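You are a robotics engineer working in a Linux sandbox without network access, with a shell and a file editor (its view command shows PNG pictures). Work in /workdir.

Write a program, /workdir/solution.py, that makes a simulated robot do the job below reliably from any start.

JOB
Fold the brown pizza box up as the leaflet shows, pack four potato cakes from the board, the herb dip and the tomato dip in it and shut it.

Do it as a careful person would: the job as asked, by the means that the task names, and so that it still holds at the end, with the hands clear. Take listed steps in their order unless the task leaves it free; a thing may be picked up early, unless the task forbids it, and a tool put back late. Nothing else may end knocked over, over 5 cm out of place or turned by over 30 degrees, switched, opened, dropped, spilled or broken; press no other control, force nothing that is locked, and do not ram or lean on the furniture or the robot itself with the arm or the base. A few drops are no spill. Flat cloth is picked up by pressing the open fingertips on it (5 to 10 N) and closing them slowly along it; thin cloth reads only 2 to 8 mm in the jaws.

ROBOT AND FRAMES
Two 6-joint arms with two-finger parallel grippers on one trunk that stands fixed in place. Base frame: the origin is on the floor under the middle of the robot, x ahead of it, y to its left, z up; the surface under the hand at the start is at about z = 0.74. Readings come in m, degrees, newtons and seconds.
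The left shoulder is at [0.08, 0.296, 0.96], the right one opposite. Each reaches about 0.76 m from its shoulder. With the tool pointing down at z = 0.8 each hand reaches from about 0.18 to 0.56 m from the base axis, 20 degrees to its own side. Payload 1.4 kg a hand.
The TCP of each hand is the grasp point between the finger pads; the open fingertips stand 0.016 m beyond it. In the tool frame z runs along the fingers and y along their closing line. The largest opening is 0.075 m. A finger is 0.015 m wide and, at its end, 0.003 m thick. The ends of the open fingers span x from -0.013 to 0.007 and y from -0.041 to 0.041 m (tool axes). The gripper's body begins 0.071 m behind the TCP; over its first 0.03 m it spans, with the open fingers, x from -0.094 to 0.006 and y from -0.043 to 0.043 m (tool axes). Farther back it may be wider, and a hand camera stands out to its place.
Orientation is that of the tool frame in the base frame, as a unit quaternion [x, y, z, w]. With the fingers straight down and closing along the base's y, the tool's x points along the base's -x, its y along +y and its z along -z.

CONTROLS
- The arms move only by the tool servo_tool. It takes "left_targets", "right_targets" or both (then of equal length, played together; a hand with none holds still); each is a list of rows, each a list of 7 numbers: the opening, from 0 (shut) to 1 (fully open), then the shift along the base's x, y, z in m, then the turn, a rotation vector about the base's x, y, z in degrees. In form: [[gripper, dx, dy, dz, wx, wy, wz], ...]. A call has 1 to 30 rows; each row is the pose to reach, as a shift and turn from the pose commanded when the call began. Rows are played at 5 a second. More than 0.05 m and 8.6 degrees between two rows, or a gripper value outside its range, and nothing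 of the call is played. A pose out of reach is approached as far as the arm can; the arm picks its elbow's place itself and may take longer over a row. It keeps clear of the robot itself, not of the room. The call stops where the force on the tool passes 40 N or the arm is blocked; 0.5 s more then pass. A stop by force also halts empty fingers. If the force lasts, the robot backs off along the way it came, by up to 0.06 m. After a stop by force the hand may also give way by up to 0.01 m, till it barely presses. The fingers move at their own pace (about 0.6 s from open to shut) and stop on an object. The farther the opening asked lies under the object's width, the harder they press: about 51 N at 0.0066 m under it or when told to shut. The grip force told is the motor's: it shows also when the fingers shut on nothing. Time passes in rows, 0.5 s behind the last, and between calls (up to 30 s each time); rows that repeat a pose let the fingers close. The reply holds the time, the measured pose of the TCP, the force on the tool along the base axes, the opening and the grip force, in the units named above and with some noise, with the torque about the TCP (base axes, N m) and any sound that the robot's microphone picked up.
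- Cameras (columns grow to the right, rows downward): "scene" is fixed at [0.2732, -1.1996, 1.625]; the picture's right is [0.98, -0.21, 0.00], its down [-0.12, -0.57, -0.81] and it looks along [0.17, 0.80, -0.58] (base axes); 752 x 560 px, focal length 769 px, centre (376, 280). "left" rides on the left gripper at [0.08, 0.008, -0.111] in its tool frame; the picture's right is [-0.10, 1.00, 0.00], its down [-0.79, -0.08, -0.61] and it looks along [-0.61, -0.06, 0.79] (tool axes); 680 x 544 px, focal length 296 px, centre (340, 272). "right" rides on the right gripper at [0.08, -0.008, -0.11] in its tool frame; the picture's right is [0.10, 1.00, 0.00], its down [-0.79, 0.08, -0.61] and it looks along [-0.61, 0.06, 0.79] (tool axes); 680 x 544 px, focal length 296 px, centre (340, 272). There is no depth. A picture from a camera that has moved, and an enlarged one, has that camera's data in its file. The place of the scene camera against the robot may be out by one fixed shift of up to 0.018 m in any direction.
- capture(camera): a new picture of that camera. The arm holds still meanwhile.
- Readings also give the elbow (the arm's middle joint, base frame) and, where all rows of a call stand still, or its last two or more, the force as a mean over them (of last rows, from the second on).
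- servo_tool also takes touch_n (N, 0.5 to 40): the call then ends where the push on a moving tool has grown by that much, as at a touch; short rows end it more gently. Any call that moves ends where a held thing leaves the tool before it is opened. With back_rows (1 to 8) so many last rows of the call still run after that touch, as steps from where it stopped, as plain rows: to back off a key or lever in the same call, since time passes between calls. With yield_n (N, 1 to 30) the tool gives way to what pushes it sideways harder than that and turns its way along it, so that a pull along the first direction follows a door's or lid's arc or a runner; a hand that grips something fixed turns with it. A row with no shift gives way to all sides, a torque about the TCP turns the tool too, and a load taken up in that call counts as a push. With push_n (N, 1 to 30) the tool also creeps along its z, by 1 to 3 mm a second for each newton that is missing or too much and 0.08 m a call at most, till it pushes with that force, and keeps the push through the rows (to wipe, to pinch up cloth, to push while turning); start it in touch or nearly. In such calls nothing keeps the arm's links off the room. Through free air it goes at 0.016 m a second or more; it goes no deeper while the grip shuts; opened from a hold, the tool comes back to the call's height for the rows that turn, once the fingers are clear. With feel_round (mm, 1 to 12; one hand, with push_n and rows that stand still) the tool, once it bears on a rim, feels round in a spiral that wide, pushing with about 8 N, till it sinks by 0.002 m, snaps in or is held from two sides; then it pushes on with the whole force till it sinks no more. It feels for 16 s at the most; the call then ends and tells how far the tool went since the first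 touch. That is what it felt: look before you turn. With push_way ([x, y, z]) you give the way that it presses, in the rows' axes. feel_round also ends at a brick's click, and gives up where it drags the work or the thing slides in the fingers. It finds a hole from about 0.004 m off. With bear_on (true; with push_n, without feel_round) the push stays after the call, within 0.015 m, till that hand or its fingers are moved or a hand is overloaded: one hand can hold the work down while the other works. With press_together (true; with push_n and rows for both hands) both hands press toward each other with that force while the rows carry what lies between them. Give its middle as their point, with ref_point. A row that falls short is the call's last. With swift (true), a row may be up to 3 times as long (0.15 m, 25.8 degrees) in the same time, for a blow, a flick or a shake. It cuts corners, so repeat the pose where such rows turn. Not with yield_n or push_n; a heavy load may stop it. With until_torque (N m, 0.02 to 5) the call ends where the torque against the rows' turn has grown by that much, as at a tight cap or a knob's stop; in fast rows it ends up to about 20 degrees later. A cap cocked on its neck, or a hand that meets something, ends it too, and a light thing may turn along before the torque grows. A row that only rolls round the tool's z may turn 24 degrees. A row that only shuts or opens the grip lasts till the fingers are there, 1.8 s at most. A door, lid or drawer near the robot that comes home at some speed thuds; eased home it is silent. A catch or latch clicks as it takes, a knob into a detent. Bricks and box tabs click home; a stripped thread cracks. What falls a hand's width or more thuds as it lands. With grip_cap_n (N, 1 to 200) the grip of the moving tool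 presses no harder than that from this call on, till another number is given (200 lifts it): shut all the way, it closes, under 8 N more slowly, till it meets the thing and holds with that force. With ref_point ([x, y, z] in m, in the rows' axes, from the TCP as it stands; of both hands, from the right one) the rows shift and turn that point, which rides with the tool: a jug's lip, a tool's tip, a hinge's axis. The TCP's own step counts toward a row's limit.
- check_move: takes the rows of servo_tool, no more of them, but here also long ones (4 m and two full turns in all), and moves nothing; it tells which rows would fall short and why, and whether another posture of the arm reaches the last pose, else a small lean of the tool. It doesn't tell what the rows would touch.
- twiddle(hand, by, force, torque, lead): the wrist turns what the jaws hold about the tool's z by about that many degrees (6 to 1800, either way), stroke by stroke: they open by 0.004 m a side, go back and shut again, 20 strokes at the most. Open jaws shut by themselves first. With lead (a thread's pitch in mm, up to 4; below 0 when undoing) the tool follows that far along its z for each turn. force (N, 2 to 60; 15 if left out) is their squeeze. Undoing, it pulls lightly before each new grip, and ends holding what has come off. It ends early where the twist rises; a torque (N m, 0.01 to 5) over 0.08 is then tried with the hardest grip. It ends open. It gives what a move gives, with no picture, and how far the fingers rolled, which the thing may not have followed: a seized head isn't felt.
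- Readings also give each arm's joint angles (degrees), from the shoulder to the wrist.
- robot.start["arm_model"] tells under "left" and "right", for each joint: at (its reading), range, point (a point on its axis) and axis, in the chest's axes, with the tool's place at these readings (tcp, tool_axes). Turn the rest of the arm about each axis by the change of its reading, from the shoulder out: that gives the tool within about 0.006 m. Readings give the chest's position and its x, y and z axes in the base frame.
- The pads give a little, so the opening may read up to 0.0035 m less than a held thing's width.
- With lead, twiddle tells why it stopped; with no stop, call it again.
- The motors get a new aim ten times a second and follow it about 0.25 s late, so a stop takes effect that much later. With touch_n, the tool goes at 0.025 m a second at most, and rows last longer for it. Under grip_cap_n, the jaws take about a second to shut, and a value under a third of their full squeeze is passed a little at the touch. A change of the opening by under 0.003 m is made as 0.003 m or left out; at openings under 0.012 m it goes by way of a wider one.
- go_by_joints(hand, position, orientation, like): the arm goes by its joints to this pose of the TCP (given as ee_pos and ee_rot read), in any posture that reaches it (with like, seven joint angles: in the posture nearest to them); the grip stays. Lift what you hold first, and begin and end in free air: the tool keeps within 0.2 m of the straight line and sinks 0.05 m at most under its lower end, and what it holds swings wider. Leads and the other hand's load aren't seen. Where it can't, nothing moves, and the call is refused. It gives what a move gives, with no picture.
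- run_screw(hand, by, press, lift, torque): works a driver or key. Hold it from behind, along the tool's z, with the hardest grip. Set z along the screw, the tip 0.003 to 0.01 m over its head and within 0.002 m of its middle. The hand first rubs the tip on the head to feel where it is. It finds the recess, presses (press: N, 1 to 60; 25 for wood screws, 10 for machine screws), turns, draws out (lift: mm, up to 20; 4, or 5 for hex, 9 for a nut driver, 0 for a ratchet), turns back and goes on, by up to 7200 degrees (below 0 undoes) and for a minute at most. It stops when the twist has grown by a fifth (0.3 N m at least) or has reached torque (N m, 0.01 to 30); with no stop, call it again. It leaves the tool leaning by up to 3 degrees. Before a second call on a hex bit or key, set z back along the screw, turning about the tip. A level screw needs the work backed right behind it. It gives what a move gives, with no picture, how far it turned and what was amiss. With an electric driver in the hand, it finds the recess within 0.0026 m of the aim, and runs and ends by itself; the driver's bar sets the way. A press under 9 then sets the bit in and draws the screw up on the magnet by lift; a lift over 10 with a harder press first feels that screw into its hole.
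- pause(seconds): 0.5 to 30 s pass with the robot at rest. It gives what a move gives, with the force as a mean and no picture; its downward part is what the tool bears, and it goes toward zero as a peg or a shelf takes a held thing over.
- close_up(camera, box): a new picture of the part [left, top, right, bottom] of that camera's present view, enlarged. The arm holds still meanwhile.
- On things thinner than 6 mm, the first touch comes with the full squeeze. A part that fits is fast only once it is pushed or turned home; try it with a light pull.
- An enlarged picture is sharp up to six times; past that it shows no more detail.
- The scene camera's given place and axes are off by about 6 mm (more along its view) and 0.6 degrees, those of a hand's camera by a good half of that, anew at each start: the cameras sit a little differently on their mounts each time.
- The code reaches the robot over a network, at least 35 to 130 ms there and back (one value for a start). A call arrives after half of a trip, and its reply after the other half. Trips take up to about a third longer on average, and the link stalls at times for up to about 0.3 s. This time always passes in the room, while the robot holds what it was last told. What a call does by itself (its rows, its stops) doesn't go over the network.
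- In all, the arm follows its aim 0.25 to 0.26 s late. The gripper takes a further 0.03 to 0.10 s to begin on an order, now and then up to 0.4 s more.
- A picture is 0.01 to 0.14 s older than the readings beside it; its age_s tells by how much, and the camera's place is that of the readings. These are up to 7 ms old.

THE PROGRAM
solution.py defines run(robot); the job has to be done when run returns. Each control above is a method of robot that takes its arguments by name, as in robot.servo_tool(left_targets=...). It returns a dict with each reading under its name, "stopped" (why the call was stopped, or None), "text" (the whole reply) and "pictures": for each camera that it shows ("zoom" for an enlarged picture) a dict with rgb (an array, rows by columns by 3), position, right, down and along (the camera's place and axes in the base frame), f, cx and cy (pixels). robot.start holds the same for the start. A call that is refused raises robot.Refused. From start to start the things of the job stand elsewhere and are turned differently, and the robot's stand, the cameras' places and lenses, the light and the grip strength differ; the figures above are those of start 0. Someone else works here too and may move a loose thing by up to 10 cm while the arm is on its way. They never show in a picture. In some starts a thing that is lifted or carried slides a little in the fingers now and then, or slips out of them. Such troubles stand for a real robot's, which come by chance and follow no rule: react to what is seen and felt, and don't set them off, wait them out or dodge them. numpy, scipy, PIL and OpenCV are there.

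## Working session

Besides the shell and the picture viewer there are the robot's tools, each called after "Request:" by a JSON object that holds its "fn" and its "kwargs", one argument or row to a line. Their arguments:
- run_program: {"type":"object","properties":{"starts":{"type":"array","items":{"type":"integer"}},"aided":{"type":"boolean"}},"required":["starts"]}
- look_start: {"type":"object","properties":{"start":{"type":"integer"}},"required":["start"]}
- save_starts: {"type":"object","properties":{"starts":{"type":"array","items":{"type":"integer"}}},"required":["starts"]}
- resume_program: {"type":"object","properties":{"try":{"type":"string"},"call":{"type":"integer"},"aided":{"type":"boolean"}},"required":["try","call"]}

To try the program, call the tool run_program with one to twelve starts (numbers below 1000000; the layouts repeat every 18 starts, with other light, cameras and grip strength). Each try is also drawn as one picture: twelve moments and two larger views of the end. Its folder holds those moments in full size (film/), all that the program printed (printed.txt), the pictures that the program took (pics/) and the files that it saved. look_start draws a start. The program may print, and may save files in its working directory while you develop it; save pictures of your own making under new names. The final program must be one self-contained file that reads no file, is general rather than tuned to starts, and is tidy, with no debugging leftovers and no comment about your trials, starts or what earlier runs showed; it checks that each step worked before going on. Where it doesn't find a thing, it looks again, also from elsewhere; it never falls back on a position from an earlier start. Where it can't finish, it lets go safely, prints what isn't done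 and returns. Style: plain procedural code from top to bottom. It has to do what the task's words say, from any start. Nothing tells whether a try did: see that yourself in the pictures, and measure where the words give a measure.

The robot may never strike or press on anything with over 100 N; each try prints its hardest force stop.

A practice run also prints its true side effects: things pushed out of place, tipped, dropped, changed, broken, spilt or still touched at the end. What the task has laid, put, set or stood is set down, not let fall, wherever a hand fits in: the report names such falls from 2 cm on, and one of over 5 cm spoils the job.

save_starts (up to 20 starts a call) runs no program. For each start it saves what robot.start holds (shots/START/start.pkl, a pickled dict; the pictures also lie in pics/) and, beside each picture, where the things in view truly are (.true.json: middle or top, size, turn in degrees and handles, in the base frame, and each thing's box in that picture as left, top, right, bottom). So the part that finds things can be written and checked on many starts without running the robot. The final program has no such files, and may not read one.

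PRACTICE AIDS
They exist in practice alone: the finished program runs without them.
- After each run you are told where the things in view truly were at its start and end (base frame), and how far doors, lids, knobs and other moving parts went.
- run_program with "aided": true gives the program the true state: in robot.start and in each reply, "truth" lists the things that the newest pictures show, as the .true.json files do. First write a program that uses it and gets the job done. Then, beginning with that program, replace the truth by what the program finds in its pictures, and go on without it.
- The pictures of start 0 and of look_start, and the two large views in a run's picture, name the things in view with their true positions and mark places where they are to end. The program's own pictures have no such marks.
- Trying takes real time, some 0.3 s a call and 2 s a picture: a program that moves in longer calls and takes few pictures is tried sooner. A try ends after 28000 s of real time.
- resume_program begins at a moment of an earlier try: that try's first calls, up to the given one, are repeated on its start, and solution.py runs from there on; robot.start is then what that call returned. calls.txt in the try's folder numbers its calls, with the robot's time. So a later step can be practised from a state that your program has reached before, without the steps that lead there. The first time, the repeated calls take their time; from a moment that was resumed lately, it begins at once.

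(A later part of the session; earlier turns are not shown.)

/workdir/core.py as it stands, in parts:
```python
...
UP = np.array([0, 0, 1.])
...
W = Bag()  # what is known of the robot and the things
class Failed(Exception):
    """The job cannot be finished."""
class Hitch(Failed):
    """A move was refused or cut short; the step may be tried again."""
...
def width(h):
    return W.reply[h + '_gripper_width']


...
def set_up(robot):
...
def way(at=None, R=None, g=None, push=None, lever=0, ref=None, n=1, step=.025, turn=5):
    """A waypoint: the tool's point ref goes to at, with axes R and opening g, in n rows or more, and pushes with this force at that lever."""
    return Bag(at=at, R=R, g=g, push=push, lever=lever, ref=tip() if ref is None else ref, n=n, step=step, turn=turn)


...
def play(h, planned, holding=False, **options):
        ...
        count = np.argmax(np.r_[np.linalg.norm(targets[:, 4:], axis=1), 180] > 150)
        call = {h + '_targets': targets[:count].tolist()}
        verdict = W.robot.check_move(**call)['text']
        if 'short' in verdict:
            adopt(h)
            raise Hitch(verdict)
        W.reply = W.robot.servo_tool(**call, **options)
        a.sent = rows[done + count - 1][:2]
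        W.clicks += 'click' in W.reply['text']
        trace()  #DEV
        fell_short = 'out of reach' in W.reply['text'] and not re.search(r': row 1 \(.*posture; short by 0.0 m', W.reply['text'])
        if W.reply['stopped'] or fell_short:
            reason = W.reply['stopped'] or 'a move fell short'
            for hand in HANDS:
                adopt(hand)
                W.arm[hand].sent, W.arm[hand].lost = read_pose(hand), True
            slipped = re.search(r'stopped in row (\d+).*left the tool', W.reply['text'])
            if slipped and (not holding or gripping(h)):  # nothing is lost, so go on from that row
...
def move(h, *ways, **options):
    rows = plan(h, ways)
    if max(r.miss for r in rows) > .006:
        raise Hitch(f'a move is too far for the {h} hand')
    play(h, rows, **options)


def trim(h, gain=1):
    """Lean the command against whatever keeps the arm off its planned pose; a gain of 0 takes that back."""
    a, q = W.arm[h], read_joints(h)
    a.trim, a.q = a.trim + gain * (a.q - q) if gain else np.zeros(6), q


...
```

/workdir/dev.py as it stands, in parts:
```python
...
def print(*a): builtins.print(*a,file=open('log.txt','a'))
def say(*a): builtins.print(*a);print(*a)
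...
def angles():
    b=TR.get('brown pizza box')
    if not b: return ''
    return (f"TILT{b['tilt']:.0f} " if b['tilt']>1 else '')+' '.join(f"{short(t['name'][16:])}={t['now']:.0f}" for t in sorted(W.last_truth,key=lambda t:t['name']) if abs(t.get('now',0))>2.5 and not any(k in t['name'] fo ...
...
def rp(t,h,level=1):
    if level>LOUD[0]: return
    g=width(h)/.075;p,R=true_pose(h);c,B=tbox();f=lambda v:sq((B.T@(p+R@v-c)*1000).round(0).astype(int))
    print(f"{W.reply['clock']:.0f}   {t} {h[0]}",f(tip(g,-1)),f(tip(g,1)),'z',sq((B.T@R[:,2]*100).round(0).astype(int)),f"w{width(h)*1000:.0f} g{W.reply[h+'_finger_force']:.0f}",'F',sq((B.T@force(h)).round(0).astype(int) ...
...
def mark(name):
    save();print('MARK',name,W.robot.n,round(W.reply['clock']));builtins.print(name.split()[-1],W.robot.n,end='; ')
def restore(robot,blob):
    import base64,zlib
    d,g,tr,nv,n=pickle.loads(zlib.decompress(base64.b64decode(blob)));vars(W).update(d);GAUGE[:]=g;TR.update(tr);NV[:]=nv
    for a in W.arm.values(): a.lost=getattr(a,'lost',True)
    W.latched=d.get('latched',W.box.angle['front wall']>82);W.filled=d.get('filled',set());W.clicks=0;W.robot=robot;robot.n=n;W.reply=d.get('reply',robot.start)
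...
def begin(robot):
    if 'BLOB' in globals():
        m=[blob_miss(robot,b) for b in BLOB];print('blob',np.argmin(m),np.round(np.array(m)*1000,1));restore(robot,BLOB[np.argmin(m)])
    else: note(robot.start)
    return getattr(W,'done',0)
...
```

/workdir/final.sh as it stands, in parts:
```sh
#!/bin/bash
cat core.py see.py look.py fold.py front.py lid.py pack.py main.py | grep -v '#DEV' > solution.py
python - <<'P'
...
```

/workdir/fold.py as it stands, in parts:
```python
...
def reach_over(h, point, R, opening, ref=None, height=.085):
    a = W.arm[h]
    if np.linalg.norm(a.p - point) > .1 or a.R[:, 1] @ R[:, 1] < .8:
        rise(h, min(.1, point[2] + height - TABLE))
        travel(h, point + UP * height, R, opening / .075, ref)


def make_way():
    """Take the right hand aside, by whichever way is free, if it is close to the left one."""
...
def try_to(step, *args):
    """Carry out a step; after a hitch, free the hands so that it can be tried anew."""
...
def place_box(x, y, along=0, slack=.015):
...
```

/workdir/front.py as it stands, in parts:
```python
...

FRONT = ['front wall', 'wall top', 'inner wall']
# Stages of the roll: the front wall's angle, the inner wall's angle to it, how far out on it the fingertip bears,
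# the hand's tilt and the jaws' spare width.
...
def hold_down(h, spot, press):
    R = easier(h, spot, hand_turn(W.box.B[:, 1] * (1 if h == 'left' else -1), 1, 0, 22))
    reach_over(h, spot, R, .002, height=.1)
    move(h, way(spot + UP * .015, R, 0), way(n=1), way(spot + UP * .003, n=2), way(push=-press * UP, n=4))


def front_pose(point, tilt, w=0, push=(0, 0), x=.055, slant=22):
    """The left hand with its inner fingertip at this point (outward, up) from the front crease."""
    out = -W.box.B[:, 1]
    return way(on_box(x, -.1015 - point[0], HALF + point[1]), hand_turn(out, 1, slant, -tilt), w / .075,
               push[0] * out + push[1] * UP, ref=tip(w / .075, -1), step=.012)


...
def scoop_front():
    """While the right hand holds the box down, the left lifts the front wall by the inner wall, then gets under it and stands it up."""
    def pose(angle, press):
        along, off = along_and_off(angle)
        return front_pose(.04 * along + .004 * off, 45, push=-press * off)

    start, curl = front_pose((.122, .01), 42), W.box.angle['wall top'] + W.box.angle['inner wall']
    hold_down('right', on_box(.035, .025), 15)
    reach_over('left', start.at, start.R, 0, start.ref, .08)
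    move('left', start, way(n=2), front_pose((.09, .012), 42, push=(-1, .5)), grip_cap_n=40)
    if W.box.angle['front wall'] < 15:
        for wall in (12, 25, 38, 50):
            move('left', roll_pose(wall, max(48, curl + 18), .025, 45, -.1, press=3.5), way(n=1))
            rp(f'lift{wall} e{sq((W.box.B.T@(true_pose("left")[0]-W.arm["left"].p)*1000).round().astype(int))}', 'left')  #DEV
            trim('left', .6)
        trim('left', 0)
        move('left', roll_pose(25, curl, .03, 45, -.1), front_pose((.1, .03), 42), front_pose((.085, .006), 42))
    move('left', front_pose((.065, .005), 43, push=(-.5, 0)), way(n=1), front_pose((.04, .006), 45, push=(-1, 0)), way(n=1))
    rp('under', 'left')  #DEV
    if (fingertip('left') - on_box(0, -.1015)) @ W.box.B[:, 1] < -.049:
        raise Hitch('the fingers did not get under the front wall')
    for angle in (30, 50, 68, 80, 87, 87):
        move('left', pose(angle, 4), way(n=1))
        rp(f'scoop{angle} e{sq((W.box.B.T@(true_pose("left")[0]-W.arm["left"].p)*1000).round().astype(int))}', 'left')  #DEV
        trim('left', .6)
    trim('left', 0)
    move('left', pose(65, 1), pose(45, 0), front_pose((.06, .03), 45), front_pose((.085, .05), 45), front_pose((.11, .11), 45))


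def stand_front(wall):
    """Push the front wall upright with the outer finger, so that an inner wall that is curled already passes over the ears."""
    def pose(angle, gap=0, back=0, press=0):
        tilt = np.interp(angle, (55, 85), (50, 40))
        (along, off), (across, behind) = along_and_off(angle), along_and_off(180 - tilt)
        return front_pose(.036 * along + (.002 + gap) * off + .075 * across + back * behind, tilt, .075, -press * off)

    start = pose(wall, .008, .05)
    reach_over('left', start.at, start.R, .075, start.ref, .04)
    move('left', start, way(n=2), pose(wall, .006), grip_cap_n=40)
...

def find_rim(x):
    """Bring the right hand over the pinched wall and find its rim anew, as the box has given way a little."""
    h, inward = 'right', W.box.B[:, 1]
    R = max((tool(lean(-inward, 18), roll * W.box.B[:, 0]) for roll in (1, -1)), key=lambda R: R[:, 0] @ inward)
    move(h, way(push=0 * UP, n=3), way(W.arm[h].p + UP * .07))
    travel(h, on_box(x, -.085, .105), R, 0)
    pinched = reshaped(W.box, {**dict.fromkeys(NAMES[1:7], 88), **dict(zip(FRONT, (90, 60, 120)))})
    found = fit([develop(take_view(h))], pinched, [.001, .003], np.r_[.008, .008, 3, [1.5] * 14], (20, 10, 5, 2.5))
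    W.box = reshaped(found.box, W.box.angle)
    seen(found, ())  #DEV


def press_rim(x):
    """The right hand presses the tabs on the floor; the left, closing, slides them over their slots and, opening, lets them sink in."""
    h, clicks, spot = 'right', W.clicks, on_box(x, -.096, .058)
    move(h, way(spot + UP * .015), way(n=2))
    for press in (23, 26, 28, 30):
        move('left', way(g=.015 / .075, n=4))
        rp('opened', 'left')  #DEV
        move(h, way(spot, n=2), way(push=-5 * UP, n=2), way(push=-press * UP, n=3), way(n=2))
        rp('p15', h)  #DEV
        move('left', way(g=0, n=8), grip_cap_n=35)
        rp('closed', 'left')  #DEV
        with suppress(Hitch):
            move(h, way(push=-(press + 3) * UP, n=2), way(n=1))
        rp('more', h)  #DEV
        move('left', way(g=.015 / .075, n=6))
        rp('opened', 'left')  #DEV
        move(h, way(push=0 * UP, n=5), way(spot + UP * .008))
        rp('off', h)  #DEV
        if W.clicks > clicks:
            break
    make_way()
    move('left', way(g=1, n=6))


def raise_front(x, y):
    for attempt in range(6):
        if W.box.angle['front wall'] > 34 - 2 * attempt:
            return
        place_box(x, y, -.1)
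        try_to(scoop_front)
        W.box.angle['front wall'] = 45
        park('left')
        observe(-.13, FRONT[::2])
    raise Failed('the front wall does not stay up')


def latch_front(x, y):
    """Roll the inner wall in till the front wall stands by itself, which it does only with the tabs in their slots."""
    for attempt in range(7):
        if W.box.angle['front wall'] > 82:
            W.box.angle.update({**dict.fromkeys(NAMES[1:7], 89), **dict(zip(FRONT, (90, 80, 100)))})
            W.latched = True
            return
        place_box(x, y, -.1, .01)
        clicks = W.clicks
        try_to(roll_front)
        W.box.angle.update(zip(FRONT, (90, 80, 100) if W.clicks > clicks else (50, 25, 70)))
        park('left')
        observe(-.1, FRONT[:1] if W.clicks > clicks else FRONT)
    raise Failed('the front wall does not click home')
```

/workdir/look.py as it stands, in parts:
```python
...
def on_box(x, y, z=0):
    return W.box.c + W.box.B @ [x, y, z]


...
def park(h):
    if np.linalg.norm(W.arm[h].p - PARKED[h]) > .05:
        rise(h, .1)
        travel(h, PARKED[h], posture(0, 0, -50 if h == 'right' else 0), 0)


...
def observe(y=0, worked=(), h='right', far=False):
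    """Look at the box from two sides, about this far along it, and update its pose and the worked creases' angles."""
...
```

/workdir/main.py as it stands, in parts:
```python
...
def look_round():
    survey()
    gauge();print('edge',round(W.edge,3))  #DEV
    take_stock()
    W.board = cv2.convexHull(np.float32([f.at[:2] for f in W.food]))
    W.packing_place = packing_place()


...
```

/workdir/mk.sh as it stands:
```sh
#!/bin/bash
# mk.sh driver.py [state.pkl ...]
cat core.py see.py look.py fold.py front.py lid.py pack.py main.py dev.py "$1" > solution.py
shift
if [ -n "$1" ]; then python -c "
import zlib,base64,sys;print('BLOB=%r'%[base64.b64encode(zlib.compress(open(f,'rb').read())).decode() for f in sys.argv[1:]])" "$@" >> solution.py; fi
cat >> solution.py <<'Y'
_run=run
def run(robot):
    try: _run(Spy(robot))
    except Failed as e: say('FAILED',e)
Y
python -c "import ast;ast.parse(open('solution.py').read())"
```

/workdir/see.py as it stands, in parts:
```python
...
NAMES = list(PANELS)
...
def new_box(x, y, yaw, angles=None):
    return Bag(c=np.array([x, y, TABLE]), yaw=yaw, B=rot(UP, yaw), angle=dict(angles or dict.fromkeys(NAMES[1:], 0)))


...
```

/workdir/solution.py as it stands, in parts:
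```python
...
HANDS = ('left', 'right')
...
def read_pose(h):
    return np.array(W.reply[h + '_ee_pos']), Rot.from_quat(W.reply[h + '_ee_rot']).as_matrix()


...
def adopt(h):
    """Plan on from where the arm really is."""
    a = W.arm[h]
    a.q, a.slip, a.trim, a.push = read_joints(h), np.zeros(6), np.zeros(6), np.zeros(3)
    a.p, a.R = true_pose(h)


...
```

```bash
cd /workdir && mkdir -p old/c18a && cp core.py front.py pack.py main.py lid.py fold.py old/c18a/ && python - <<'E'
s=open('core.py').read()
s=s.replace("""        W.clicks += 'click' in W.reply['text']
""","""        W.clicks += W.reply['text'].count('click')
""")
open('core.py','w').write(s)
s=open('front.py').read()
a=s.index("    trim('left', 0)\n    move('left', front_pose((-.003, .021)")
b=s.index("def find_rim")
s=s[:a]+'''    trim('left', 0)
    press_home()


def press_anew():
    """Take hold of a front wall that stands already, to press it home."""
    above, astride = (front_pose((-.0235, up), 0, .04) for up in (.11, .028))
    hold_down('right', on_box(.035, .025), 15)
    reach_over('left', above.at, above.R, .04, above.ref, .01)
    move('left', above, way(n=2), astride, way(n=1))
    press_home()


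def press_home():
    move('left', front_pose((-.003, .021), 0, 0, (0, -3)), way(n=16), grip_cap_n=35)
    rp('pinch', 'left')  #DEV
    if not .005 < width('left') < .02:
        raise Hitch('the inner wall is caught')
    find_rim(-.075)
    press_rim(-.075)


'''+s[b:]
a=s.index("def press_rim(x):")
b=s.index("def raise_front")
s=s[:a]+'''def press_rim(x):
    """The right hand presses the tabs on the floor; the left, closing, slides them over their slots and, opening, lets them sink in."""
    h, spot, press = 'right', on_box(x, -.096, .058), 23
    move(h, way(spot + UP * .015), way(n=2))
    for attempt in range(4):
        move('left', way(g=.015 / .075, n=4))
        rp('opened', 'left')  #DEV
        try:
            move(h, way(spot, n=2), way(push=-5 * UP, n=2), way(push=-press * UP, n=3), way(n=2))
            rp('p15', h)  #DEV
            move('left', way(g=0, n=8), grip_cap_n=35)
            rp('closed', 'left')  #DEV
            with suppress(Hitch):
                move(h, way(push=-(press + 3) * UP, n=2), way(n=1))
            rp('more', h)  #DEV
            move('left', way(g=.015 / .075, n=6))
            rp('opened', 'left')  #DEV
            press += 2 if attempt else 3
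        except Hitch:  # too hard a press stops the robot
            press -= 2
        move(h, way(push=0 * UP, n=5), way(spot + UP * .008))
        rp('off', h)  #DEV
        if W.clicks >= TABS:
            break
    make_way()
    move('left', way(g=1, n=6))


'''+s[b:]
a=s.index("def latch_front")
s=s[:a]+'''def latch_front(x, y):
    """Roll the inner wall in till the front wall stands by itself. Unless both tabs have clicked it may be only wedged, and is pressed anew."""
    repeats = 0
    for attempt in range(9):
        if W.box.angle['front wall'] < 82:
            W.clicks = repeats = 0
            place_box(x, y, -.1, .01)
            try_to(roll_front)
        elif W.clicks < TABS and repeats < 2:
            repeats += 1
            try_to(press_anew)
        else:
            W.box.angle.update({**dict.fromkeys(NAMES[1:7], 89), **dict(zip(FRONT, (90, 80, 100)))})
            W.latched = True
            return
        W.box.angle.update(zip(FRONT, (90, 80, 100) if W.clicks else (50, 25, 70)))
        park('left')
        observe(-.1, FRONT[:1] if W.clicks else FRONT)
    raise Failed('the front wall does not click home')
'''
s=s.replace("FRONT = ['front wall', 'wall top', 'inner wall']\n","FRONT, TABS = ['front wall', 'wall top', 'inner wall'], 2\n")
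open('front.py','w').write(s)
E
grep -h "click" runs/139_start81/log.txt | head -3; ./final.sh; cat > e29.py <<'E'
def run(robot):
    set_up(robot);begin(robot);look_round();mark('surveyed')
E
./mk.sh e29.py; grep -n "def take_view" -A25 see.py
```

```text
976 EXTRA ['heard: click, click']
unused top: []
1623 lines, longest 150
DUPLICATES []
111:def take_view(camera):
112-    """A new picture, with its camera's pose as well as that is known and a mask of what the gripper leaves free."""
113-    picture = W.robot.capture(camera=camera)['pictures'][camera]
114-    view = Bag(camera=camera, rgb=picture['rgb'], f=picture['f'], centre=np.array([picture['cx'], picture['cy']]))
115-    view.p, view.R = picture_pose(picture)
116-    view.free = np.ones(view.rgb.shape[:2], np.float32)
117-    if camera in HANDS:
118-        a = W.arm[camera]
119-        R = view.R @ a.camera_R.T
120-        p = view.p - R @ a.camera_p
121-        view.q = inverse(a.told, p, R, read_joints(camera), slack=10)[0] - .08 * a.slip
122-        gripper = [PALM] + [(FINGER + [0, width(camera) / 2, 0]) * [1, side, 1] for side in (-1, 1)]
123-        view.free -= fill(view.free.shape, [project(view, points @ R.T + p) for points in gripper])
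124-        view.p, view.R = camera_pose(view, a.true, a.mount)
125-    return view
126-
127-
128-def from_above(view, image, z=TABLE, xs=MAP_X, ys=MAP_Y):
129-    points = np.stack(np.meshgrid(xs, ys, [z], indexing='ij'), -1)[:, :, 0]
130-    return sample(image, project(view, points)) * ((points - view.p) @ view.R[:, 2] > .05)
131-
132-
133-def table_colour(views):
134-    """Gains that make the table grey: it is the coolest large patch of the work area."""
135-    colours = np.vstack([np.stack([from_above(v, v.rgb[..., k] * v.free)[MAP_X > .36] for k in range(3)], -1).reshape(-1, 3) for v in views])
136-    colours = colours[(colours.min(1) > 70) & (colours.max(1) < 250)]
```

Request:
{"fn": "run_program", "kwargs": {
  "starts": [141],
  "aided": true
}}

```text
start 141: the program ran to its end; ended at 108 s after 79 calls; force stops 0; side effects: none; picture: runs/160_start141/film.png
truly, at the start (base frame, m): brown pizza box middle [0.441, -0.233, 0.741], turned 154.0 degrees; potato cake middle [0.496, 0.167, 0.758], turned -61.0 degrees; brown pizza box inside top [0.441, -0.234, 0.743], turned 154.0 degrees; potato cake middle [0.453, 0.241, 0.758], turned 9.0 degrees; potato cake middle [0.419, 0.125, 0.758], turned 79.0 degrees; potato cake middle [0.375, 0.199, 0.758], turned 149.0 degrees; herb dip middle [0.34, 0.081, 0.761], turned 119.0 degrees; tomato dip middle [0.298, 0.156, 0.761], turned 119.0 degrees; brown pizza box right front ear middle [0.389, -0.064, 0.741], turned to -0.0 degrees (shut 90.0, open 0.0); brown pizza box right side middle [0.332, -0.178, 0.741], turned to 0.0 degrees (shut 90.0, open 0.0); board middle [0.396, 0.161, 0.744], turned 119.0 degrees; brown pizza box right back ear middle [0.276, -0.292, 0.741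], turned to 0.0 degrees (shut 90.0, open 0.0); brown pizza box front wall middle [0.498, -0.119, 0.741], turned to -0.0 degrees (shut 90.0, open 0.0); brown pizza box wall top middle [0.511, -0.093, 0.741], turned to -0.0 degrees (shut 90.0, open 0.0); brown pizza box inner wall middle [0.524, -0.067, 0.741], turned to 0.0 degrees (shut 90.0, open 0.0); brown pizza box back wall middle [0.385, -0.347, 0.741], turned to -0.0 degrees (shut 90.0, open 0.0)
truly, at the end (base frame, m): brown pizza box middle [0.441, -0.233, 0.741], turned 154.0 degrees; potato cake middle [0.496, 0.167, 0.758], turned -61.0 degrees; brown pizza box inside top [0.441, -0.234, 0.743], turned 154.0 degrees; potato cake middle [0.453, 0.241, 0.758], turned 9.0 degrees; potato cake middle [0.419, 0.125, 0.758], turned 79.0 degrees; potato cake middle [0.375, 0.199, 0.758], turned 149.0 degrees; herb dip middle [0.34, 0.081, 0.761], turned 119.0 degrees; tomato dip middle [0.298, 0.156, 0.761], turned 119.0 degrees; board middle [0.396, 0.161, 0.744], turned 119.0 degrees; brown pizza box lid flap middle [0.278, -0.561, 0.741], turned to 0.0 degrees (shut 90.0, open 0.0); brown pizza box lid middle [0.331, -0.456, 0.741], turned to 0.0 degrees (shut 90.0, open 0.0); brown pizza box right lid wing middle [0.228, -0.409, 0.741], turned to 0.0 degrees (shut 90.0, open 0.0); brown pizza box inner wall middle [0.524, -0.067, 0.741], turned to 0.0 degrees (shut 90.0, open 0.0); brown pizza box left lid wing middle [0.429, -0.509, 0.741], turned to 0.0 degrees (shut 90.0, open 0.0); brown pizza box right front ear middle [0.389, -0.064, 0.741], turned to -0.0 degrees (shut 90.0, open 0.0); brown pizza box wall top middle [0.511, -0.093, 0.741], turned to -0.0 degrees (shut 90.0, open 0.0)
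truly, parts that move: brown pizza box right front ear turns from 90 (shut) to 0 (open) degrees: -0 at the start, -0 to -0 on the way, -0 at the end; brown pizza box right side turns from 90 (shut) to 0 (open) degrees: 0 at the start, 0 to 0 on the way, 0 at the end; brown pizza box right back ear turns from 90 (shut) to 0 (open) degrees: 0 at the start, 0 to 0 on the way, 0 at the end; brown pizza box front wall turns from 90 (shut) to 0 (open) degrees: -0 at the start, -0 to -0 on the way, -0 at the end; brown pizza box wall top turns from 90 (shut) to 0 (open) degrees: -0 at the start, -0 to -0 on the way, -0 at the end; brown pizza box inner wall turns from 90 (shut) to 0 (open) degrees: 0 at the start, 0 to 0 on the way, 0 at the end; brown pizza box back wall turns from 90 (shut) to 0 (open) degrees: -0 at the start, -0 to -0 on the way, -0 at the end; brown pizza box lid flap turns from 90 (shut) to 0 (open) degrees: 0 at the start, 0 to 0 on the way, 0 at the end
surveyed 79;
```

```bash
cd /workdir && ls runs/160_start141/*.pkl && cat runs/160_start141/log.txt | cut -c1-200; cat runs/158_start141/pics/858_right.json | head -c 700; sed -n 795,806p runs/158_start141/calls.txt
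```

```text
runs/160_start141/st79.pkl
cal l [-0.2  1.2 -0.   0.7  1.1 -1.6] [ 3. -1.  2.] [ 0.1 -0.8] [-5.5 -2.1  3.1] 18 2.0
cal r [ 0.5  0.6  0.3 -1.5  0.5  0.6] [-3.  1.  3.] [ 0.3 -0.5] [6.5 0.2 1.3] 18 2.0
edge 0.236
stock 3 c202,-430:96 c252,-359:92 c130,-383:90 c181,-311:77 h231,-237:86 t302,-287:73
MARK surveyed 79 108
{"position": [0.2994, -0.1153, 0.9973], "right": [-0.1229, 0.9925, -0.0028], "down": [0.798, 0.1005, 0.5942], "along": [0.5901, 0.0708, -0.8043], "f": 296.1, "cx": 340.0, "cy": 272.0, "age_s": 0.127}795 1140.9 s check_move
796 1144.9 s servo_tool
797 1145.7 s go_by_joints
798 1145.8 s check_move
799 1147.8 s servo_tool
800 1147.9 s capture
801 1148.1 s check_move
802 1152.1 s servo_tool
803 1152.2 s capture
804 1153.5 s check_move
805 1157.7 s servo_tool
806 1157.8 s check_move
```

```bash
cd /workdir && cat > e30.py <<'E'
def run(robot):
    restore(robot,BLOB[0]);W.reply=robot.start;W.latched=False;LOUD[0]=1
    for h in HANDS:
        adopt(h);a=W.arm[h];a.sent=read_pose(h);a.lost=True;a.g=0
    W.box=new_box(.39,-.2,181,{**W.box.angle,**dict.fromkeys(NAMES[1:7],86),**dict(zip(FRONT,(50,25,70)))})
    observe(-.1,FRONT)
    print('FIRST');latch_front(.39,-.2);say('clicks',W.clicks,angles())
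    print('SECOND: already latched');W.clicks=0;W.latched=False
    latch_front(.39,-.2);say('clicks',W.clicks,angles())
E
grep -n "def new_box" -A8 see.py; grep -n "^NAMES" -B1 -A3 see.py; ./mk.sh e30.py runs/160_start141/st79.pkl; python -m pyflakes solution.py 2>/dev/null | head
```

```text
59:def new_box(x, y, yaw, angles=None):
60-    return Bag(c=np.array([x, y, TABLE]), yaw=yaw, B=rot(UP, yaw), angle=dict(angles or dict.fromkeys(NAMES[1:], 0)))
61-
62-
63-def panel_frames(box):
64-    frames = {'base': (box.B, box.c + UP * HALF)}
65-    for name in NAMES[1:]:
66-        parent, pivot, out, _ = PANELS[name]
67-        Q, pivot, (R, t) = rot([out[1], -out[0], 0], box.angle[name]), np.r_[pivot, 0], frames[parent]
34-}
35:NAMES = list(PANELS)
36-CORNERS = [np.array([(x, y, z) for x, y in PANELS[n][3] for z in (-HALF, HALF)]) for n in NAMES]
37-
38-
```

Request:
{"fn": "resume_program", "kwargs": {
  "try": "158_start141",
  "call": 802,
  "aided": true
}}

```text
start 141: the program ran to its end; ended at 1430 s after 254 calls; force stops 1, the hardest at 40 N; side effects: none; picture: runs/161_start141/film.png
truly, at the start (base frame, m): brown pizza box middle [0.441, -0.233, 0.741], turned 154.0 degrees; potato cake middle [0.496, 0.167, 0.758], turned -61.0 degrees; brown pizza box inside top [0.441, -0.234, 0.743], turned 154.0 degrees; potato cake middle [0.453, 0.241, 0.758], turned 9.0 degrees; potato cake middle [0.419, 0.125, 0.758], turned 79.0 degrees; potato cake middle [0.375, 0.199, 0.758], turned 149.0 degrees; herb dip middle [0.34, 0.081, 0.761], turned 119.0 degrees; tomato dip middle [0.298, 0.156, 0.761], turned 119.0 degrees; brown pizza box right front ear middle [0.389, -0.064, 0.741], turned to -0.0 degrees (shut 90.0,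 open 0.0); brown pizza box right side middle [0.332, -0.178, 0.741], turned to 0.0 degrees (shut 90.0, open 0.0); board middle [0.396, 0.161, 0.744], turned 119.0 degrees; brown pizza box right back ear middle [0.276, -0.292, 0.741], turned to 0.0 degrees (shut 90.0, open 0.0); brown pizza box front wall middle [0.498, -0.119, 0.741], turned to -0.0 degrees (shut 90.0, open 0.0); brown pizza box wall top middle [0.511, -0.093, 0.741], turned to -0.0 degrees (shut 90.0, open 0.0); brown pizza box inner wall middle [0.524, -0.067, 0.741], turned to 0.0 degrees (shut 90.0, open 0.0); brown pizza box back wall middle [0.385, -0.347, 0.741], turned to -0.0 degrees (shut 90.0, open 0.0)
truly, at the end (base frame, m): brown pizza box middle [0.385, -0.193, 0.742], turned -179.0 degrees; potato cake middle [0.496, 0.167, 0.758], turned -61.0 degrees; brown pizza box inside top [0.385, -0.195, 0.743], turned -179.0 degrees; potato cake middle [0.453, 0.241, 0.758], turned 9.0 degrees; potato cake middle [0.419, 0.125, 0.758], turned 79.0 degrees; potato cake middle [0.375, 0.199, 0.758], turned 149.0 degrees; herb dip middle [0.34, 0.081, 0.761], turned 119.0 degrees; tomato dip middle [0.298, 0.156, 0.761], turned 119.0 degrees; brown pizza box wall top middle [0.383, -0.095, 0.792], turned to 94.3 degrees (shut 90.0, open 0.0); brown pizza box front wall middle [0.383, -0.092, 0.767], turned to 89.5 degrees (shut 90.0, open 0.0); brown pizza box inner wall middle [0.383, -0.099, 0.767], turned to 84.9 degrees (shut 90.0, open 0.0); brown pizza box right front ear middle [0.316, -0.096, 0.767], turned to 89.6 degrees (shut 90.0, open 0.0); brown pizza box left front ear middle [0.451, -0.094, 0.767], turned to 89.6 degrees (shut 90.0, open 0.0); brown pizza box right side middle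 [0.288, -0.195, 0.767], turned to 89.8 degrees (shut 90.0, open 0.0); brown pizza box left side middle [0.481, -0.192, 0.767], turned to 89.8 degrees (shut 90.0, open 0.0); brown pizza box right back ear middle [0.318, -0.294, 0.767], turned to 86.9 degrees (shut 90.0, open 0.0)
truly, parts that move: brown pizza box right front ear turns from 90 (shut) to 0 (open) degrees: -0 at the start, -1.4 to 163.8 on the way, 89.6 at the end; brown pizza box right side turns from 90 (shut) to 0 (open) degrees: 0 at the start, 0 to 126.7 on the way, 89.8 at the end; brown pizza box right back ear turns from 90 (shut) to 0 (open) degrees: 0 at the start, -1.3 to 161.4 on the way, 86.9 at the end; brown pizza box front wall turns from 90 (shut) to 0 (open) degrees: -0 at the start, -0.2 to 90.8 on the way, 89.5 at the end; brown pizza box wall top turns from 90 (shut) to 0 (open) degrees: -0 at the start, -0 to 97.2 on the way, 94.3 at the end; brown pizza box inner wall turns from 90 (shut) to 0 (open) degrees: 0 at the start, -0.5 to 111.7 on the way, 84.9 at the end; brown pizza box back wall turns from 90 (shut) to 0 (open) degrees: -0 at the start, -0.7 to 0.5 on the way, -0.1 at the end; brown pizza box lid flap turns from 90 (shut) to 0 (open) degrees: 0 at the start, -0.1 to 0 on the way, -0 at the end
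clicks 2 fw=89 iw=87 lfe=90 ls=90 rbe=87 rfe=90 rs=90 wt=92
clicks 0 fw=90 iw=85 lfe=90 ls=90 rbe=87 rfe=90 rs=90 wt=94
```

```bash
cd /workdir && cat runs/161_start141/log.txt | cut -c1-190; ./final.sh
```

```text
1159 see86 @387,-223,181 d-1,-24,0.3 240/274 fw=62 wt=29 iw=72 | fw=90 iw=108 lbe=86 lfe=90 ls=88 rfe=90 rs=88 wt=70
FIRST
1177 see100 @388,-197,181 d-1,-23,0.2 224/273 | fw=90 iw=108 lfe=90 ls=88 rbe=87 rfe=90 rs=89 wt=70
1192   stand65 l 53,-50,81 54,-103,27 z -39,65,-65 w75 g2 F 2,-9,0 b -1,-23 fw=90 iw=64 lbe=86 rbe=87 rfe=93 rs=85 wt=51
1193   stand76 l 52,-45,77 54,-101,28 z -39,59,-71 w75 g2 F 0,-9,-2 b -1,-23 fw=90 iw=64 lbe=86 rbe=87 rfe=94 rs=85 wt=51
1194   stand85 l 52,-40,73 54,-100,28 z -39,54,-75 w75 g2 F 2,-12,-2 b 0,-23 fw=90 iw=64 lbe=86 rbe=87 rfe=94 rs=85 wt=51
1196   roll(85, 96) e2,-12,-13 l 55,-65,45 55,-101,28 z -36,39,-85 w40 g2 F 1,-9,0 b 1,-21 fw=90 iw=66 lbe=86 rbe=87 rfe=93 rs=85 wt=52
1197   roll(86, 108) e3,-11,-11 l 56,-63,41 55,-101,29 z -36,29,-89 w40 g2 F 2,-9,0 b 1,-21 fw=90 iw=70 lbe=86 rbe=87 rfe=94 rs=85 wt=53
1199   roll(87, 120) e3,-10,-8 l 56,-60,36 56,-99,29 z -36,16,-92 w40 g2 F 1,-11,0 b 1,-21 fw=90 iw=75 lbe=86 rbe=87 rfe=93 rs=85 wt=53
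1200 EXTRA ['stopped in row 2 (left hand): the held thing left the tool; the commanded pose is now the measured one']
1201   roll(88, 132) e4,-14,-13 l 58,-63,21 57,-103,18 z -35,6,-93 w40 g0 F 3,-5,2 b 1,-21 fw=88 iw=80 lbe=86 rbe=87 rfe=89 rs=86 wt=62
1202   roll(89, 146) e6,-17,-12 l 59,-73,13 59,-104,14 z -35,-3,-94 w31 g1 F 2,-7,2 b 1,-21 fw=88 iw=89 lbe=86 rbe=87 rfe=89 rs=87 wt=66
1204   roll(90, 160) e5,-21,-6 l 59,-81,15 60,-104,16 z -35,-7,-93 w24 g1 F 4,-7,0 b 1,-22 fw=89 iw=94 lbe=86 rbe=87 rfe=90 rs=88 wt=71
1208   pinch l 59,-92,15 59,-100,15 z -36,-4,-93 w9 g32 F -2,0,1 b 1,-15 fw=90 iw=110 lbe=86 rbe=87 rfe=90 rs=88 wt=70
1215 see137 @385,-192,181 d-1,0,0.3 70/141 | fw=90 iw=112 lfe=90 ls=88 rbe=87 rfe=90 rs=88 wt=68
1218   opened l 58,-87,15 58,-102,15 z -36,-1,-93 w15 g2 F -3,4,-1 b 0,-1 fw=89 iw=104 lfe=90 ls=88 rbe=87 rfe=90 rs=88 wt=69
1221   p15 r -67,-91,51 -67,-91,51 z 2,-29,-96 w0 g39 F -1,1,25 b 0,-1 fw=89 iw=101 lbe=86 lfe=90 ls=88 rfe=90 rs=88 wt=72
1224   closed l 59,-92,15 59,-101,15 z -36,-1,-93 w9 g34 F -2,1,-1 b -1,-1 fw=90 iw=109 lbe=86 lfe=90 ls=88 rfe=90 rs=88 wt=71
1225   more r -64,-89,47 -64,-89,47 z 3,-28,-96 w0 g39 F 1,1,27 b -1,-1 fw=90 iw=109 lbe=86 lfe=90 ls=88 rfe=90 rs=88 wt=71
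1227 EXTRA ['heard: click, click']
1227   opened l 60,-89,15 60,-103,15 z -35,-1,-94 w15 g0 F -2,2,0 b -1,-1 fw=90 iw=87 lbe=86 lfe=90 ls=90 rfe=90 rs=90 wt=92
1229   off r -70,-93,59 -70,-93,59 z 1,-30,-95 w0 g39 F 0,0,-3 b -1,-1 fw=89 iw=87 lbe=86 lfe=90 ls=90 rfe=90 rs=90 wt=92
1247 see168 @383,-189,181 d-2,2,0.3 306/352 fw=93 | fw=89 iw=87 lfe=90 ls=90 rbe=87 rfe=90 rs=90 wt=92
clicks 2 fw=89 iw=87 lfe=90 ls=90 rbe=87 rfe=90 rs=90 wt=92
SECOND: already latched
1264   pinch l 61,-94,17 61,-102,17 z -37,0,-93 w9 g32 F 0,0,4 b -2,2 fw=90 iw=91 lbe=86 rbe=87 rfe=90 rs=90 wt=89
1270 see183 @384,-189,182 d-1,2,1.0 75/138 | fw=90 iw=91 lfe=90 ls=90 rbe=87 rfe=90 rs=90 wt=89
1273 EXTRA ["left hand out of reach, approached as far as the arm can: row 1 (row 1: the arm can't take that pose from this posture; short by 0.0 m and 3.0 degrees)"]
1273   opened l 60,-91,18 60,-106,18 z -37,0,-93 w15 g0 F 0,0,0 b -1,2 fw=89 iw=91 lfe=90 ls=90 rbe=87 rfe=90 rs=90 wt=88
1275   p15 r -65,-95,51 -65,-95,51 z 2,-29,-96 w0 g38 F -1,1,24 b -1,2 fw=90 iw=87 lbe=86 lfe=90 ls=90 rfe=90 rs=90 wt=92
1278   closed l 60,-94,18 60,-102,18 z -37,1,-93 w9 g34 F -1,2,0 b -1,2 fw=90 iw=87 lbe=86 lfe=90 ls=90 rfe=90 rs=90 wt=94
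1279   more r -64,-94,47 -64,-94,47 z 3,-28,-96 w0 g38 F 0,0,26 b -1,2 fw=90 iw=87 lbe=86 lfe=90 ls=90 rfe=90 rs=90 wt=94
1281   opened l 60,-91,18 60,-106,18 z -37,1,-93 w15 g0 F 1,0,1 b -1,2 fw=90 iw=86 lbe=86 lfe=90 ls=90 rfe=90 rs=90 wt=94
1283   off r -70,-98,60 -70,-98,60 z 1,-30,-95 w0 g39 F 0,0,-3 b -1,2 fw=90 iw=85 lbe=86 lfe=90 ls=90 rfe=90 rs=90 wt=94
1285   opened l 60,-91,18 60,-106,18 z -37,1,-93 w15 g0 F -1,0,1 b -1,2 fw=90 iw=85 lfe=90 ls=90 rbe=87 rfe=90 rs=90 wt=94
1287   p15 r -64,-94,49 -64,-94,49 z 2,-28,-96 w0 g39 F 0,0,27 b -1,2 fw=90 iw=85 lbe=86 lfe=90 ls=90 rfe=90 rs=90 wt=95
1290   closed l 60,-94,18 60,-102,18 z -37,1,-93 w9 g33 F -1,2,0 b -1,2 fw=90 iw=86 lbe=86 lfe=90 ls=90 rfe=90 rs=90 wt=95
1291   more r -63,-93,46 -63,-93,46 z 3,-28,-96 w0 g39 F -2,-1,30 b -1,2 fw=90 iw=86 lbe=86 lfe=90 ls=90 rfe=90 rs=90 wt=95
1293   opened l 60,-91,18 60,-106,18 z -37,1,-93 w15 g0 F 0,0,0 b -1,2 fw=90 iw=86 lbe=86 lfe=90 ls=90 rfe=90 rs=90 wt=95
1295   off r -72,-99,62 -72,-99,62 z 0,-30,-95 w0 g38 F -1,1,-2 b -1,2 fw=90 iw=86 lbe=86 lfe=90 ls=90 rfe=90 rs=90 wt=94
1297   opened l 60,-91,18 60,-106,18 z -37,1,-93 w15 g0 F 1,1,0 b -1,2 fw=90 iw=86 lfe=90 ls=90 rbe=87 rfe=90 rs=90 wt=94
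1299   p15 r -65,-94,46 -65,-94,46 z 2,-28,-96 w0 g39 F -2,0,28 b -1,2 fw=90 iw=86 lbe=86 lfe=90 ls=90 rfe=90 rs=90 wt=95
1302   closed l 60,-93,18 60,-102,18 z -37,1,-93 w9 g34 F 0,2,0 b -1,2 fw=90 iw=86 lbe=86 lfe=90 ls=90 rfe=90 rs=90 wt=95
1303   more r -65,-94,46 -65,-94,46 z 3,-28,-96 w0 g39 F -3,-1,31 b -1,2 fw=90 iw=86 lbe=86 lfe=90 ls=90 rfe=90 rs=90 wt=95
1305   opened l 60,-90,18 60,-105,18 z -37,1,-93 w15 g0 F -1,1,1 b -1,2 fw=90 iw=86 lbe=86 lfe=90 ls=90 rfe=90 rs=90 wt=95
1307   off r -72,-99,62 -72,-99,62 z 0,-30,-95 w0 g39 F 0,0,-2 b -1,2 fw=90 iw=86 lbe=86 lfe=90 ls=90 rfe=90 rs=90 wt=95
1309   opened l 60,-91,18 60,-105,18 z -37,1,-93 w15 g0 F -1,1,0 b -1,2 fw=90 iw=86 lfe=90 ls=90 rbe=87 rfe=90 rs=90 wt=95
1311   p15 r -63,-93,46 -63,-93,46 z 3,-28,-96 w0 g39 F 1,0,30 b -1,2 fw=90 iw=86 lbe=86 lfe=90 ls=90 rfe=90 rs=90 wt=95
1314   closed l 60,-94,18 60,-103,18 z -37,1,-93 w9 g32 F 0,1,-1 b -1,2 fw=90 iw=86 lbe=86 lfe=90 ls=90 rfe=90 rs=90 wt=95
1316   more r -63,-93,45 -63,-93,45 z 3,-28,-96 w0 g39 F -1,-2,33 b -1,2 fw=90 iw=86 lbe=86 lfe=90 ls=90 rfe=90 rs=90 wt=95
1318   opened l 60,-91,18 60,-106,18 z -37,1,-93 w15 g0 F -1,2,0 b -1,2 fw=90 iw=86 lbe=86 lfe=90 ls=90 rfe=90 rs=90 wt=95
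1320   off r -71,-98,60 -71,-98,60 z 1,-30,-95 w0 g38 F 1,0,-3 b -1,2 fw=90 iw=86 lbe=86 lfe=90 ls=90 rfe=90 rs=90 wt=95
1338 see250 @385,-188,181 d-1,3,0.2 376/409 wt=28 fw=94 iw=50 | fw=90 iw=86 lfe=90 ls=90 rbe=87 rfe=90 rs=90 wt=95
1355   pinch l 59,-94,17 59,-103,17 z -37,1,-93 w9 g32 F -1,0,3 b -1,3 fw=90 iw=89 lbe=86 rbe=87 rfe=90 rs=90 wt=91
1360 see265 @384,-189,182 d-1,1,0.7 75/143 | fw=90 iw=89 lfe=90 ls=90 rbe=87 rfe=90 rs=90 wt=91
1364 EXTRA ["left hand out of reach, approached as far as the arm can: row 1 (row 1: the arm can't take that pose from this posture; short by 0.0 m and 3.0 degrees)"]
1364   opened l 59,-90,17 59,-105,17 z -38,1,-93 w15 g0 F 0,2,0 b -1,1 fw=89 iw=89 lfe=90 ls=90 rbe=87 rfe=90 rs=90 wt=90
1366   p15 r -65,-94,51 -65,-94,51 z 2,-29,-96 w0 g39 F 1,1,24 b -1,1 fw=90 iw=86 lbe=86 lfe=90 ls=90 rfe=90 rs=90 wt=94
1369   closed l 59,-93,17 59,-102,17 z -38,1,-93 w9 g35 F -1,2,1 b -1,1 fw=90 iw=86 lbe=86 lfe=90 ls=90 rfe=90 rs=90 wt=95
1370   more r -65,-94,49 -65,-94,49 z 3,-29,-96 w0 g38 F -1,0,27 b -1,1 fw=90 iw=86 lbe=86 lfe=90 ls=90 rfe=90 rs=90 wt=95
1372   opened l 59,-90,17 59,-105,17 z -38,1,-93 w15 g0 F 0,0,0 b -1,1 fw=90 iw=86 lbe=86 lfe=90 ls=90 rfe=90 rs=90 wt=95
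1374   off r -71,-98,61 -71,-98,61 z 1,-30,-95 w0 g38 F 0,1,-3 b -1,1 fw=90 iw=85 lbe=86 lfe=90 ls=90 rfe=90 rs=90 wt=94
1376   opened l 59,-90,17 59,-105,17 z -38,1,-93 w15 g0 F 0,0,0 b -1,1 fw=90 iw=85 lfe=90 ls=90 rbe=87 rfe=90 rs=90 wt=94
1378   p15 r -63,-93,47 -63,-93,47 z 3,-28,-96 w0 g39 F 0,0,27 b -1,1 fw=90 iw=85 lbe=86 lfe=90 ls=90 rfe=90 rs=90 wt=95
1381   closed l 59,-93,17 59,-102,17 z -38,1,-93 w9 g33 F -2,2,0 b -1,1 fw=90 iw=86 lbe=86 lfe=90 ls=90 rfe=90 rs=90 wt=95
1382   more r -62,-92,45 -62,-92,45 z 3,-28,-96 w0 g39 F 0,1,30 b -1,1 fw=90 iw=86 lbe=86 lfe=90 ls=90 rfe=90 rs=90 wt=95
1384   opened l 59,-90,17 59,-105,17 z -38,0,-93 w15 g0 F 0,-1,0 b -1,1 fw=90 iw=86 lbe=86 lfe=90 ls=90 rfe=90 rs=90 wt=95
1386   off r -68,-96,58 -68,-96,58 z 1,-30,-95 w0 g39 F 0,0,-2 b -1,1 fw=90 iw=86 lbe=86 lfe=90 ls=90 rfe=90 rs=90 wt=94
1388   opened l 59,-90,17 59,-105,17 z -38,0,-93 w15 g0 F 1,-1,0 b -1,1 fw=90 iw=86 lbe=86 lfe=90 ls=90 rfe=90 rs=90 wt=94
1390   p15 r -63,-93,46 -63,-93,46 z 3,-28,-96 w0 g38 F -2,0,29 b -1,1 fw=90 iw=86 lbe=86 lfe=90 ls=90 rfe=90 rs=90 wt=95
1392   closed l 59,-94,17 59,-103,17 z -38,1,-93 w9 g32 F -1,2,0 b -1,2 fw=90 iw=86 lbe=86 lfe=90 ls=90 rfe=90 rs=90 wt=95
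1394   more r -63,-93,45 -63,-93,45 z 3,-28,-96 w0 g39 F 1,1,30 b -1,2 fw=90 iw=86 lbe=86 lfe=90 ls=90 rfe=90 rs=90 wt=95
1396   opened l 59,-91,17 59,-106,17 z -38,1,-93 w15 g0 F 0,1,0 b -1,2 fw=90 iw=86 lbe=86 lfe=90 ls=90 rfe=90 rs=90 wt=95
1398   off r -72,-99,63 -72,-99,63 z 0,-30,-95 w0 g39 F 0,0,-3 b -1,2 fw=90 iw=86 lfe=90 ls=90 rbe=87 rfe=90 rs=90 wt=95
1399   opened l 59,-91,17 59,-106,17 z -38,1,-93 w15 g0 F 0,0,0 b -1,2 fw=90 iw=86 lfe=90 ls=90 rbe=87 rfe=90 rs=90 wt=95
1402   p15 r -63,-94,46 -63,-94,46 z 3,-28,-96 w0 g39 F 1,0,29 b -1,2 fw=90 iw=86 lbe=86 lfe=90 ls=90 rfe=90 rs=90 wt=95
1404   closed l 59,-94,17 59,-103,17 z -38,1,-93 w9 g33 F -2,1,0 b -1,2 fw=90 iw=86 lbe=86 lfe=90 ls=90 rfe=90 rs=90 wt=95
1406   more r -63,-94,45 -63,-94,45 z 3,-28,-96 w0 g38 F 0,0,33 b -1,2 fw=90 iw=86 lbe=86 lfe=90 ls=90 rfe=90 rs=90 wt=95
1408   opened l 59,-91,17 59,-106,17 z -38,1,-93 w15 g0 F -1,0,-1 b -1,2 fw=90 iw=85 lbe=86 lfe=90 ls=90 rfe=90 rs=90 wt=95
1410   off r -153,-140,148 -153,-140,148 z -25,-44,-86 w0 g38 F 0,-1,-2 b -1,1 fw=90 iw=85 lfe=90 ls=90 rbe=87 rfe=90 rs=90 wt=94
1429 see333 @384,-187,181 d-1,3,0.1 357/405 wt=26 fw=94 iw=53 | fw=90 iw=85 lfe=90 ls=90 rbe=87 rfe=90 rs=90 wt=94
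clicks 0 fw=90 iw=85 lfe=90 ls=90 rbe=87 rfe=90 rs=90 wt=94
unused top: []
1623 lines, longest 150
DUPLICATES []
```

```bash
cd /workdir && grep -l "vw" t*.py | tail -3; cat $(grep -l "vw" t*.py | tail -1) | head -40; grep -n "def reshaped" -A3 see.py; grep -n "def develop" -A14 see.py; for d in 130_start45 135_start55 135_start62 139_start98; do grep -A3 "^rim5" runs/$d/log.txt | grep see | head -1 | cut -c1-150; ls runs/$d/vw*.pkl | wc -l; done
```

```text
t24.py
t25.py
t29.py
import glob,pickle,sys
exec(open('offc.py').read());load(0)
allv={'left':[],'right':[]}
for d in sorted(glob.glob('runs/130_*')+glob.glob('runs/135_*')+glob.glob('runs/126_*')):
  o=[]
  for f in sorted(glob.glob(d+'/vw*.pkl'),key=lambda f:int(f.split('/vw')[-1][:-4])):
    vs=pickle.load(open(f,'rb'))[0]
    if len(vs)!=2: continue
    h=vs[0]['camera'];vars(W).update(pickle.load(open(f.replace('vw','st'),'rb'))[0]);a=W.arm[h];p,R=true_pose(h)
    e=abs(read_joints(h)-a.q).max();ep=np.linalg.norm(p-a.p)*1000
    if 'start70' not in d: allv[h].append((e,ep,abs(p-a.p)[2]*1000))
    if (e>1.3 or ep>7) and len(o)<8: o.append(f"{f.split('/vw')[-1][:-4]}{h[0]}:{e:.1f}/{ep:.0f}")
  print(d[5:],*o)
for h,v in allv.items(): print(h,len(v),np.percentile(v,[50,90,99,100],axis=0).T.round(1).tolist())
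242:def reshaped(box, angles):
243-    return new_box(*box.c[:2], box.yaw, {**box.angle, **angles})
244-
245-
142:def develop(view):
143-    """Add the view's warmth, and its evidence for card: 1 card, -1 something else, 0 unknown."""
144-    rgb = view.rgb.astype(np.float32)
145-    rgb[..., 0] = np.maximum(rgb[..., 0], (rgb[..., 0] > 247) * (1.8 * rgb[..., 1] - .8 * rgb[..., 2]))  # red burns out first on bright card
146-    rgb = cv2.GaussianBlur(rgb, (0, 0), .8) * W.gain[view.camera]
147-    view.light = rgb.mean(-1)
148-    view.warmth = (rgb[..., 0] - rgb[..., 2]) / (3 * view.light + 20)
149-    view.green = (rgb[..., 1] - (rgb[..., 0] + rgb[..., 2]) / 2) / (3 * view.light + 20)
150-    view.card = np.clip((view.warmth - .1) / .025, -1, 1) * np.clip((view.light - 15) / 30, 0, 1) * view.free
151-    view.card[view.warmth > .3] = 0
152-    return view
153-
154-
155-# ---------------------------------------------------------------- fitting the box to pictures
156-
1024 see725 @388,-199,181 d1,0,0.7 257/265 iw=72 fw=53 wt=42 | fw=52 ls=88 rs=84
63
987 see706 @393,-200,179 d3,1,-0.1 264/270 fw=51 wt=45 iw=71 | fw=52 ls=88 rs=84
62
968 see696 @396,-198,181 d3,0,0.9 255/267 fw=52 wt=44 iw=70 | fw=52 ls=88 rs=83
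62
1172 see863 @391,-200,180 d3,-1,0.0 281/287 fw=52 wt=45 iw=71 | fw=52 ls=87 rs=84
67
```

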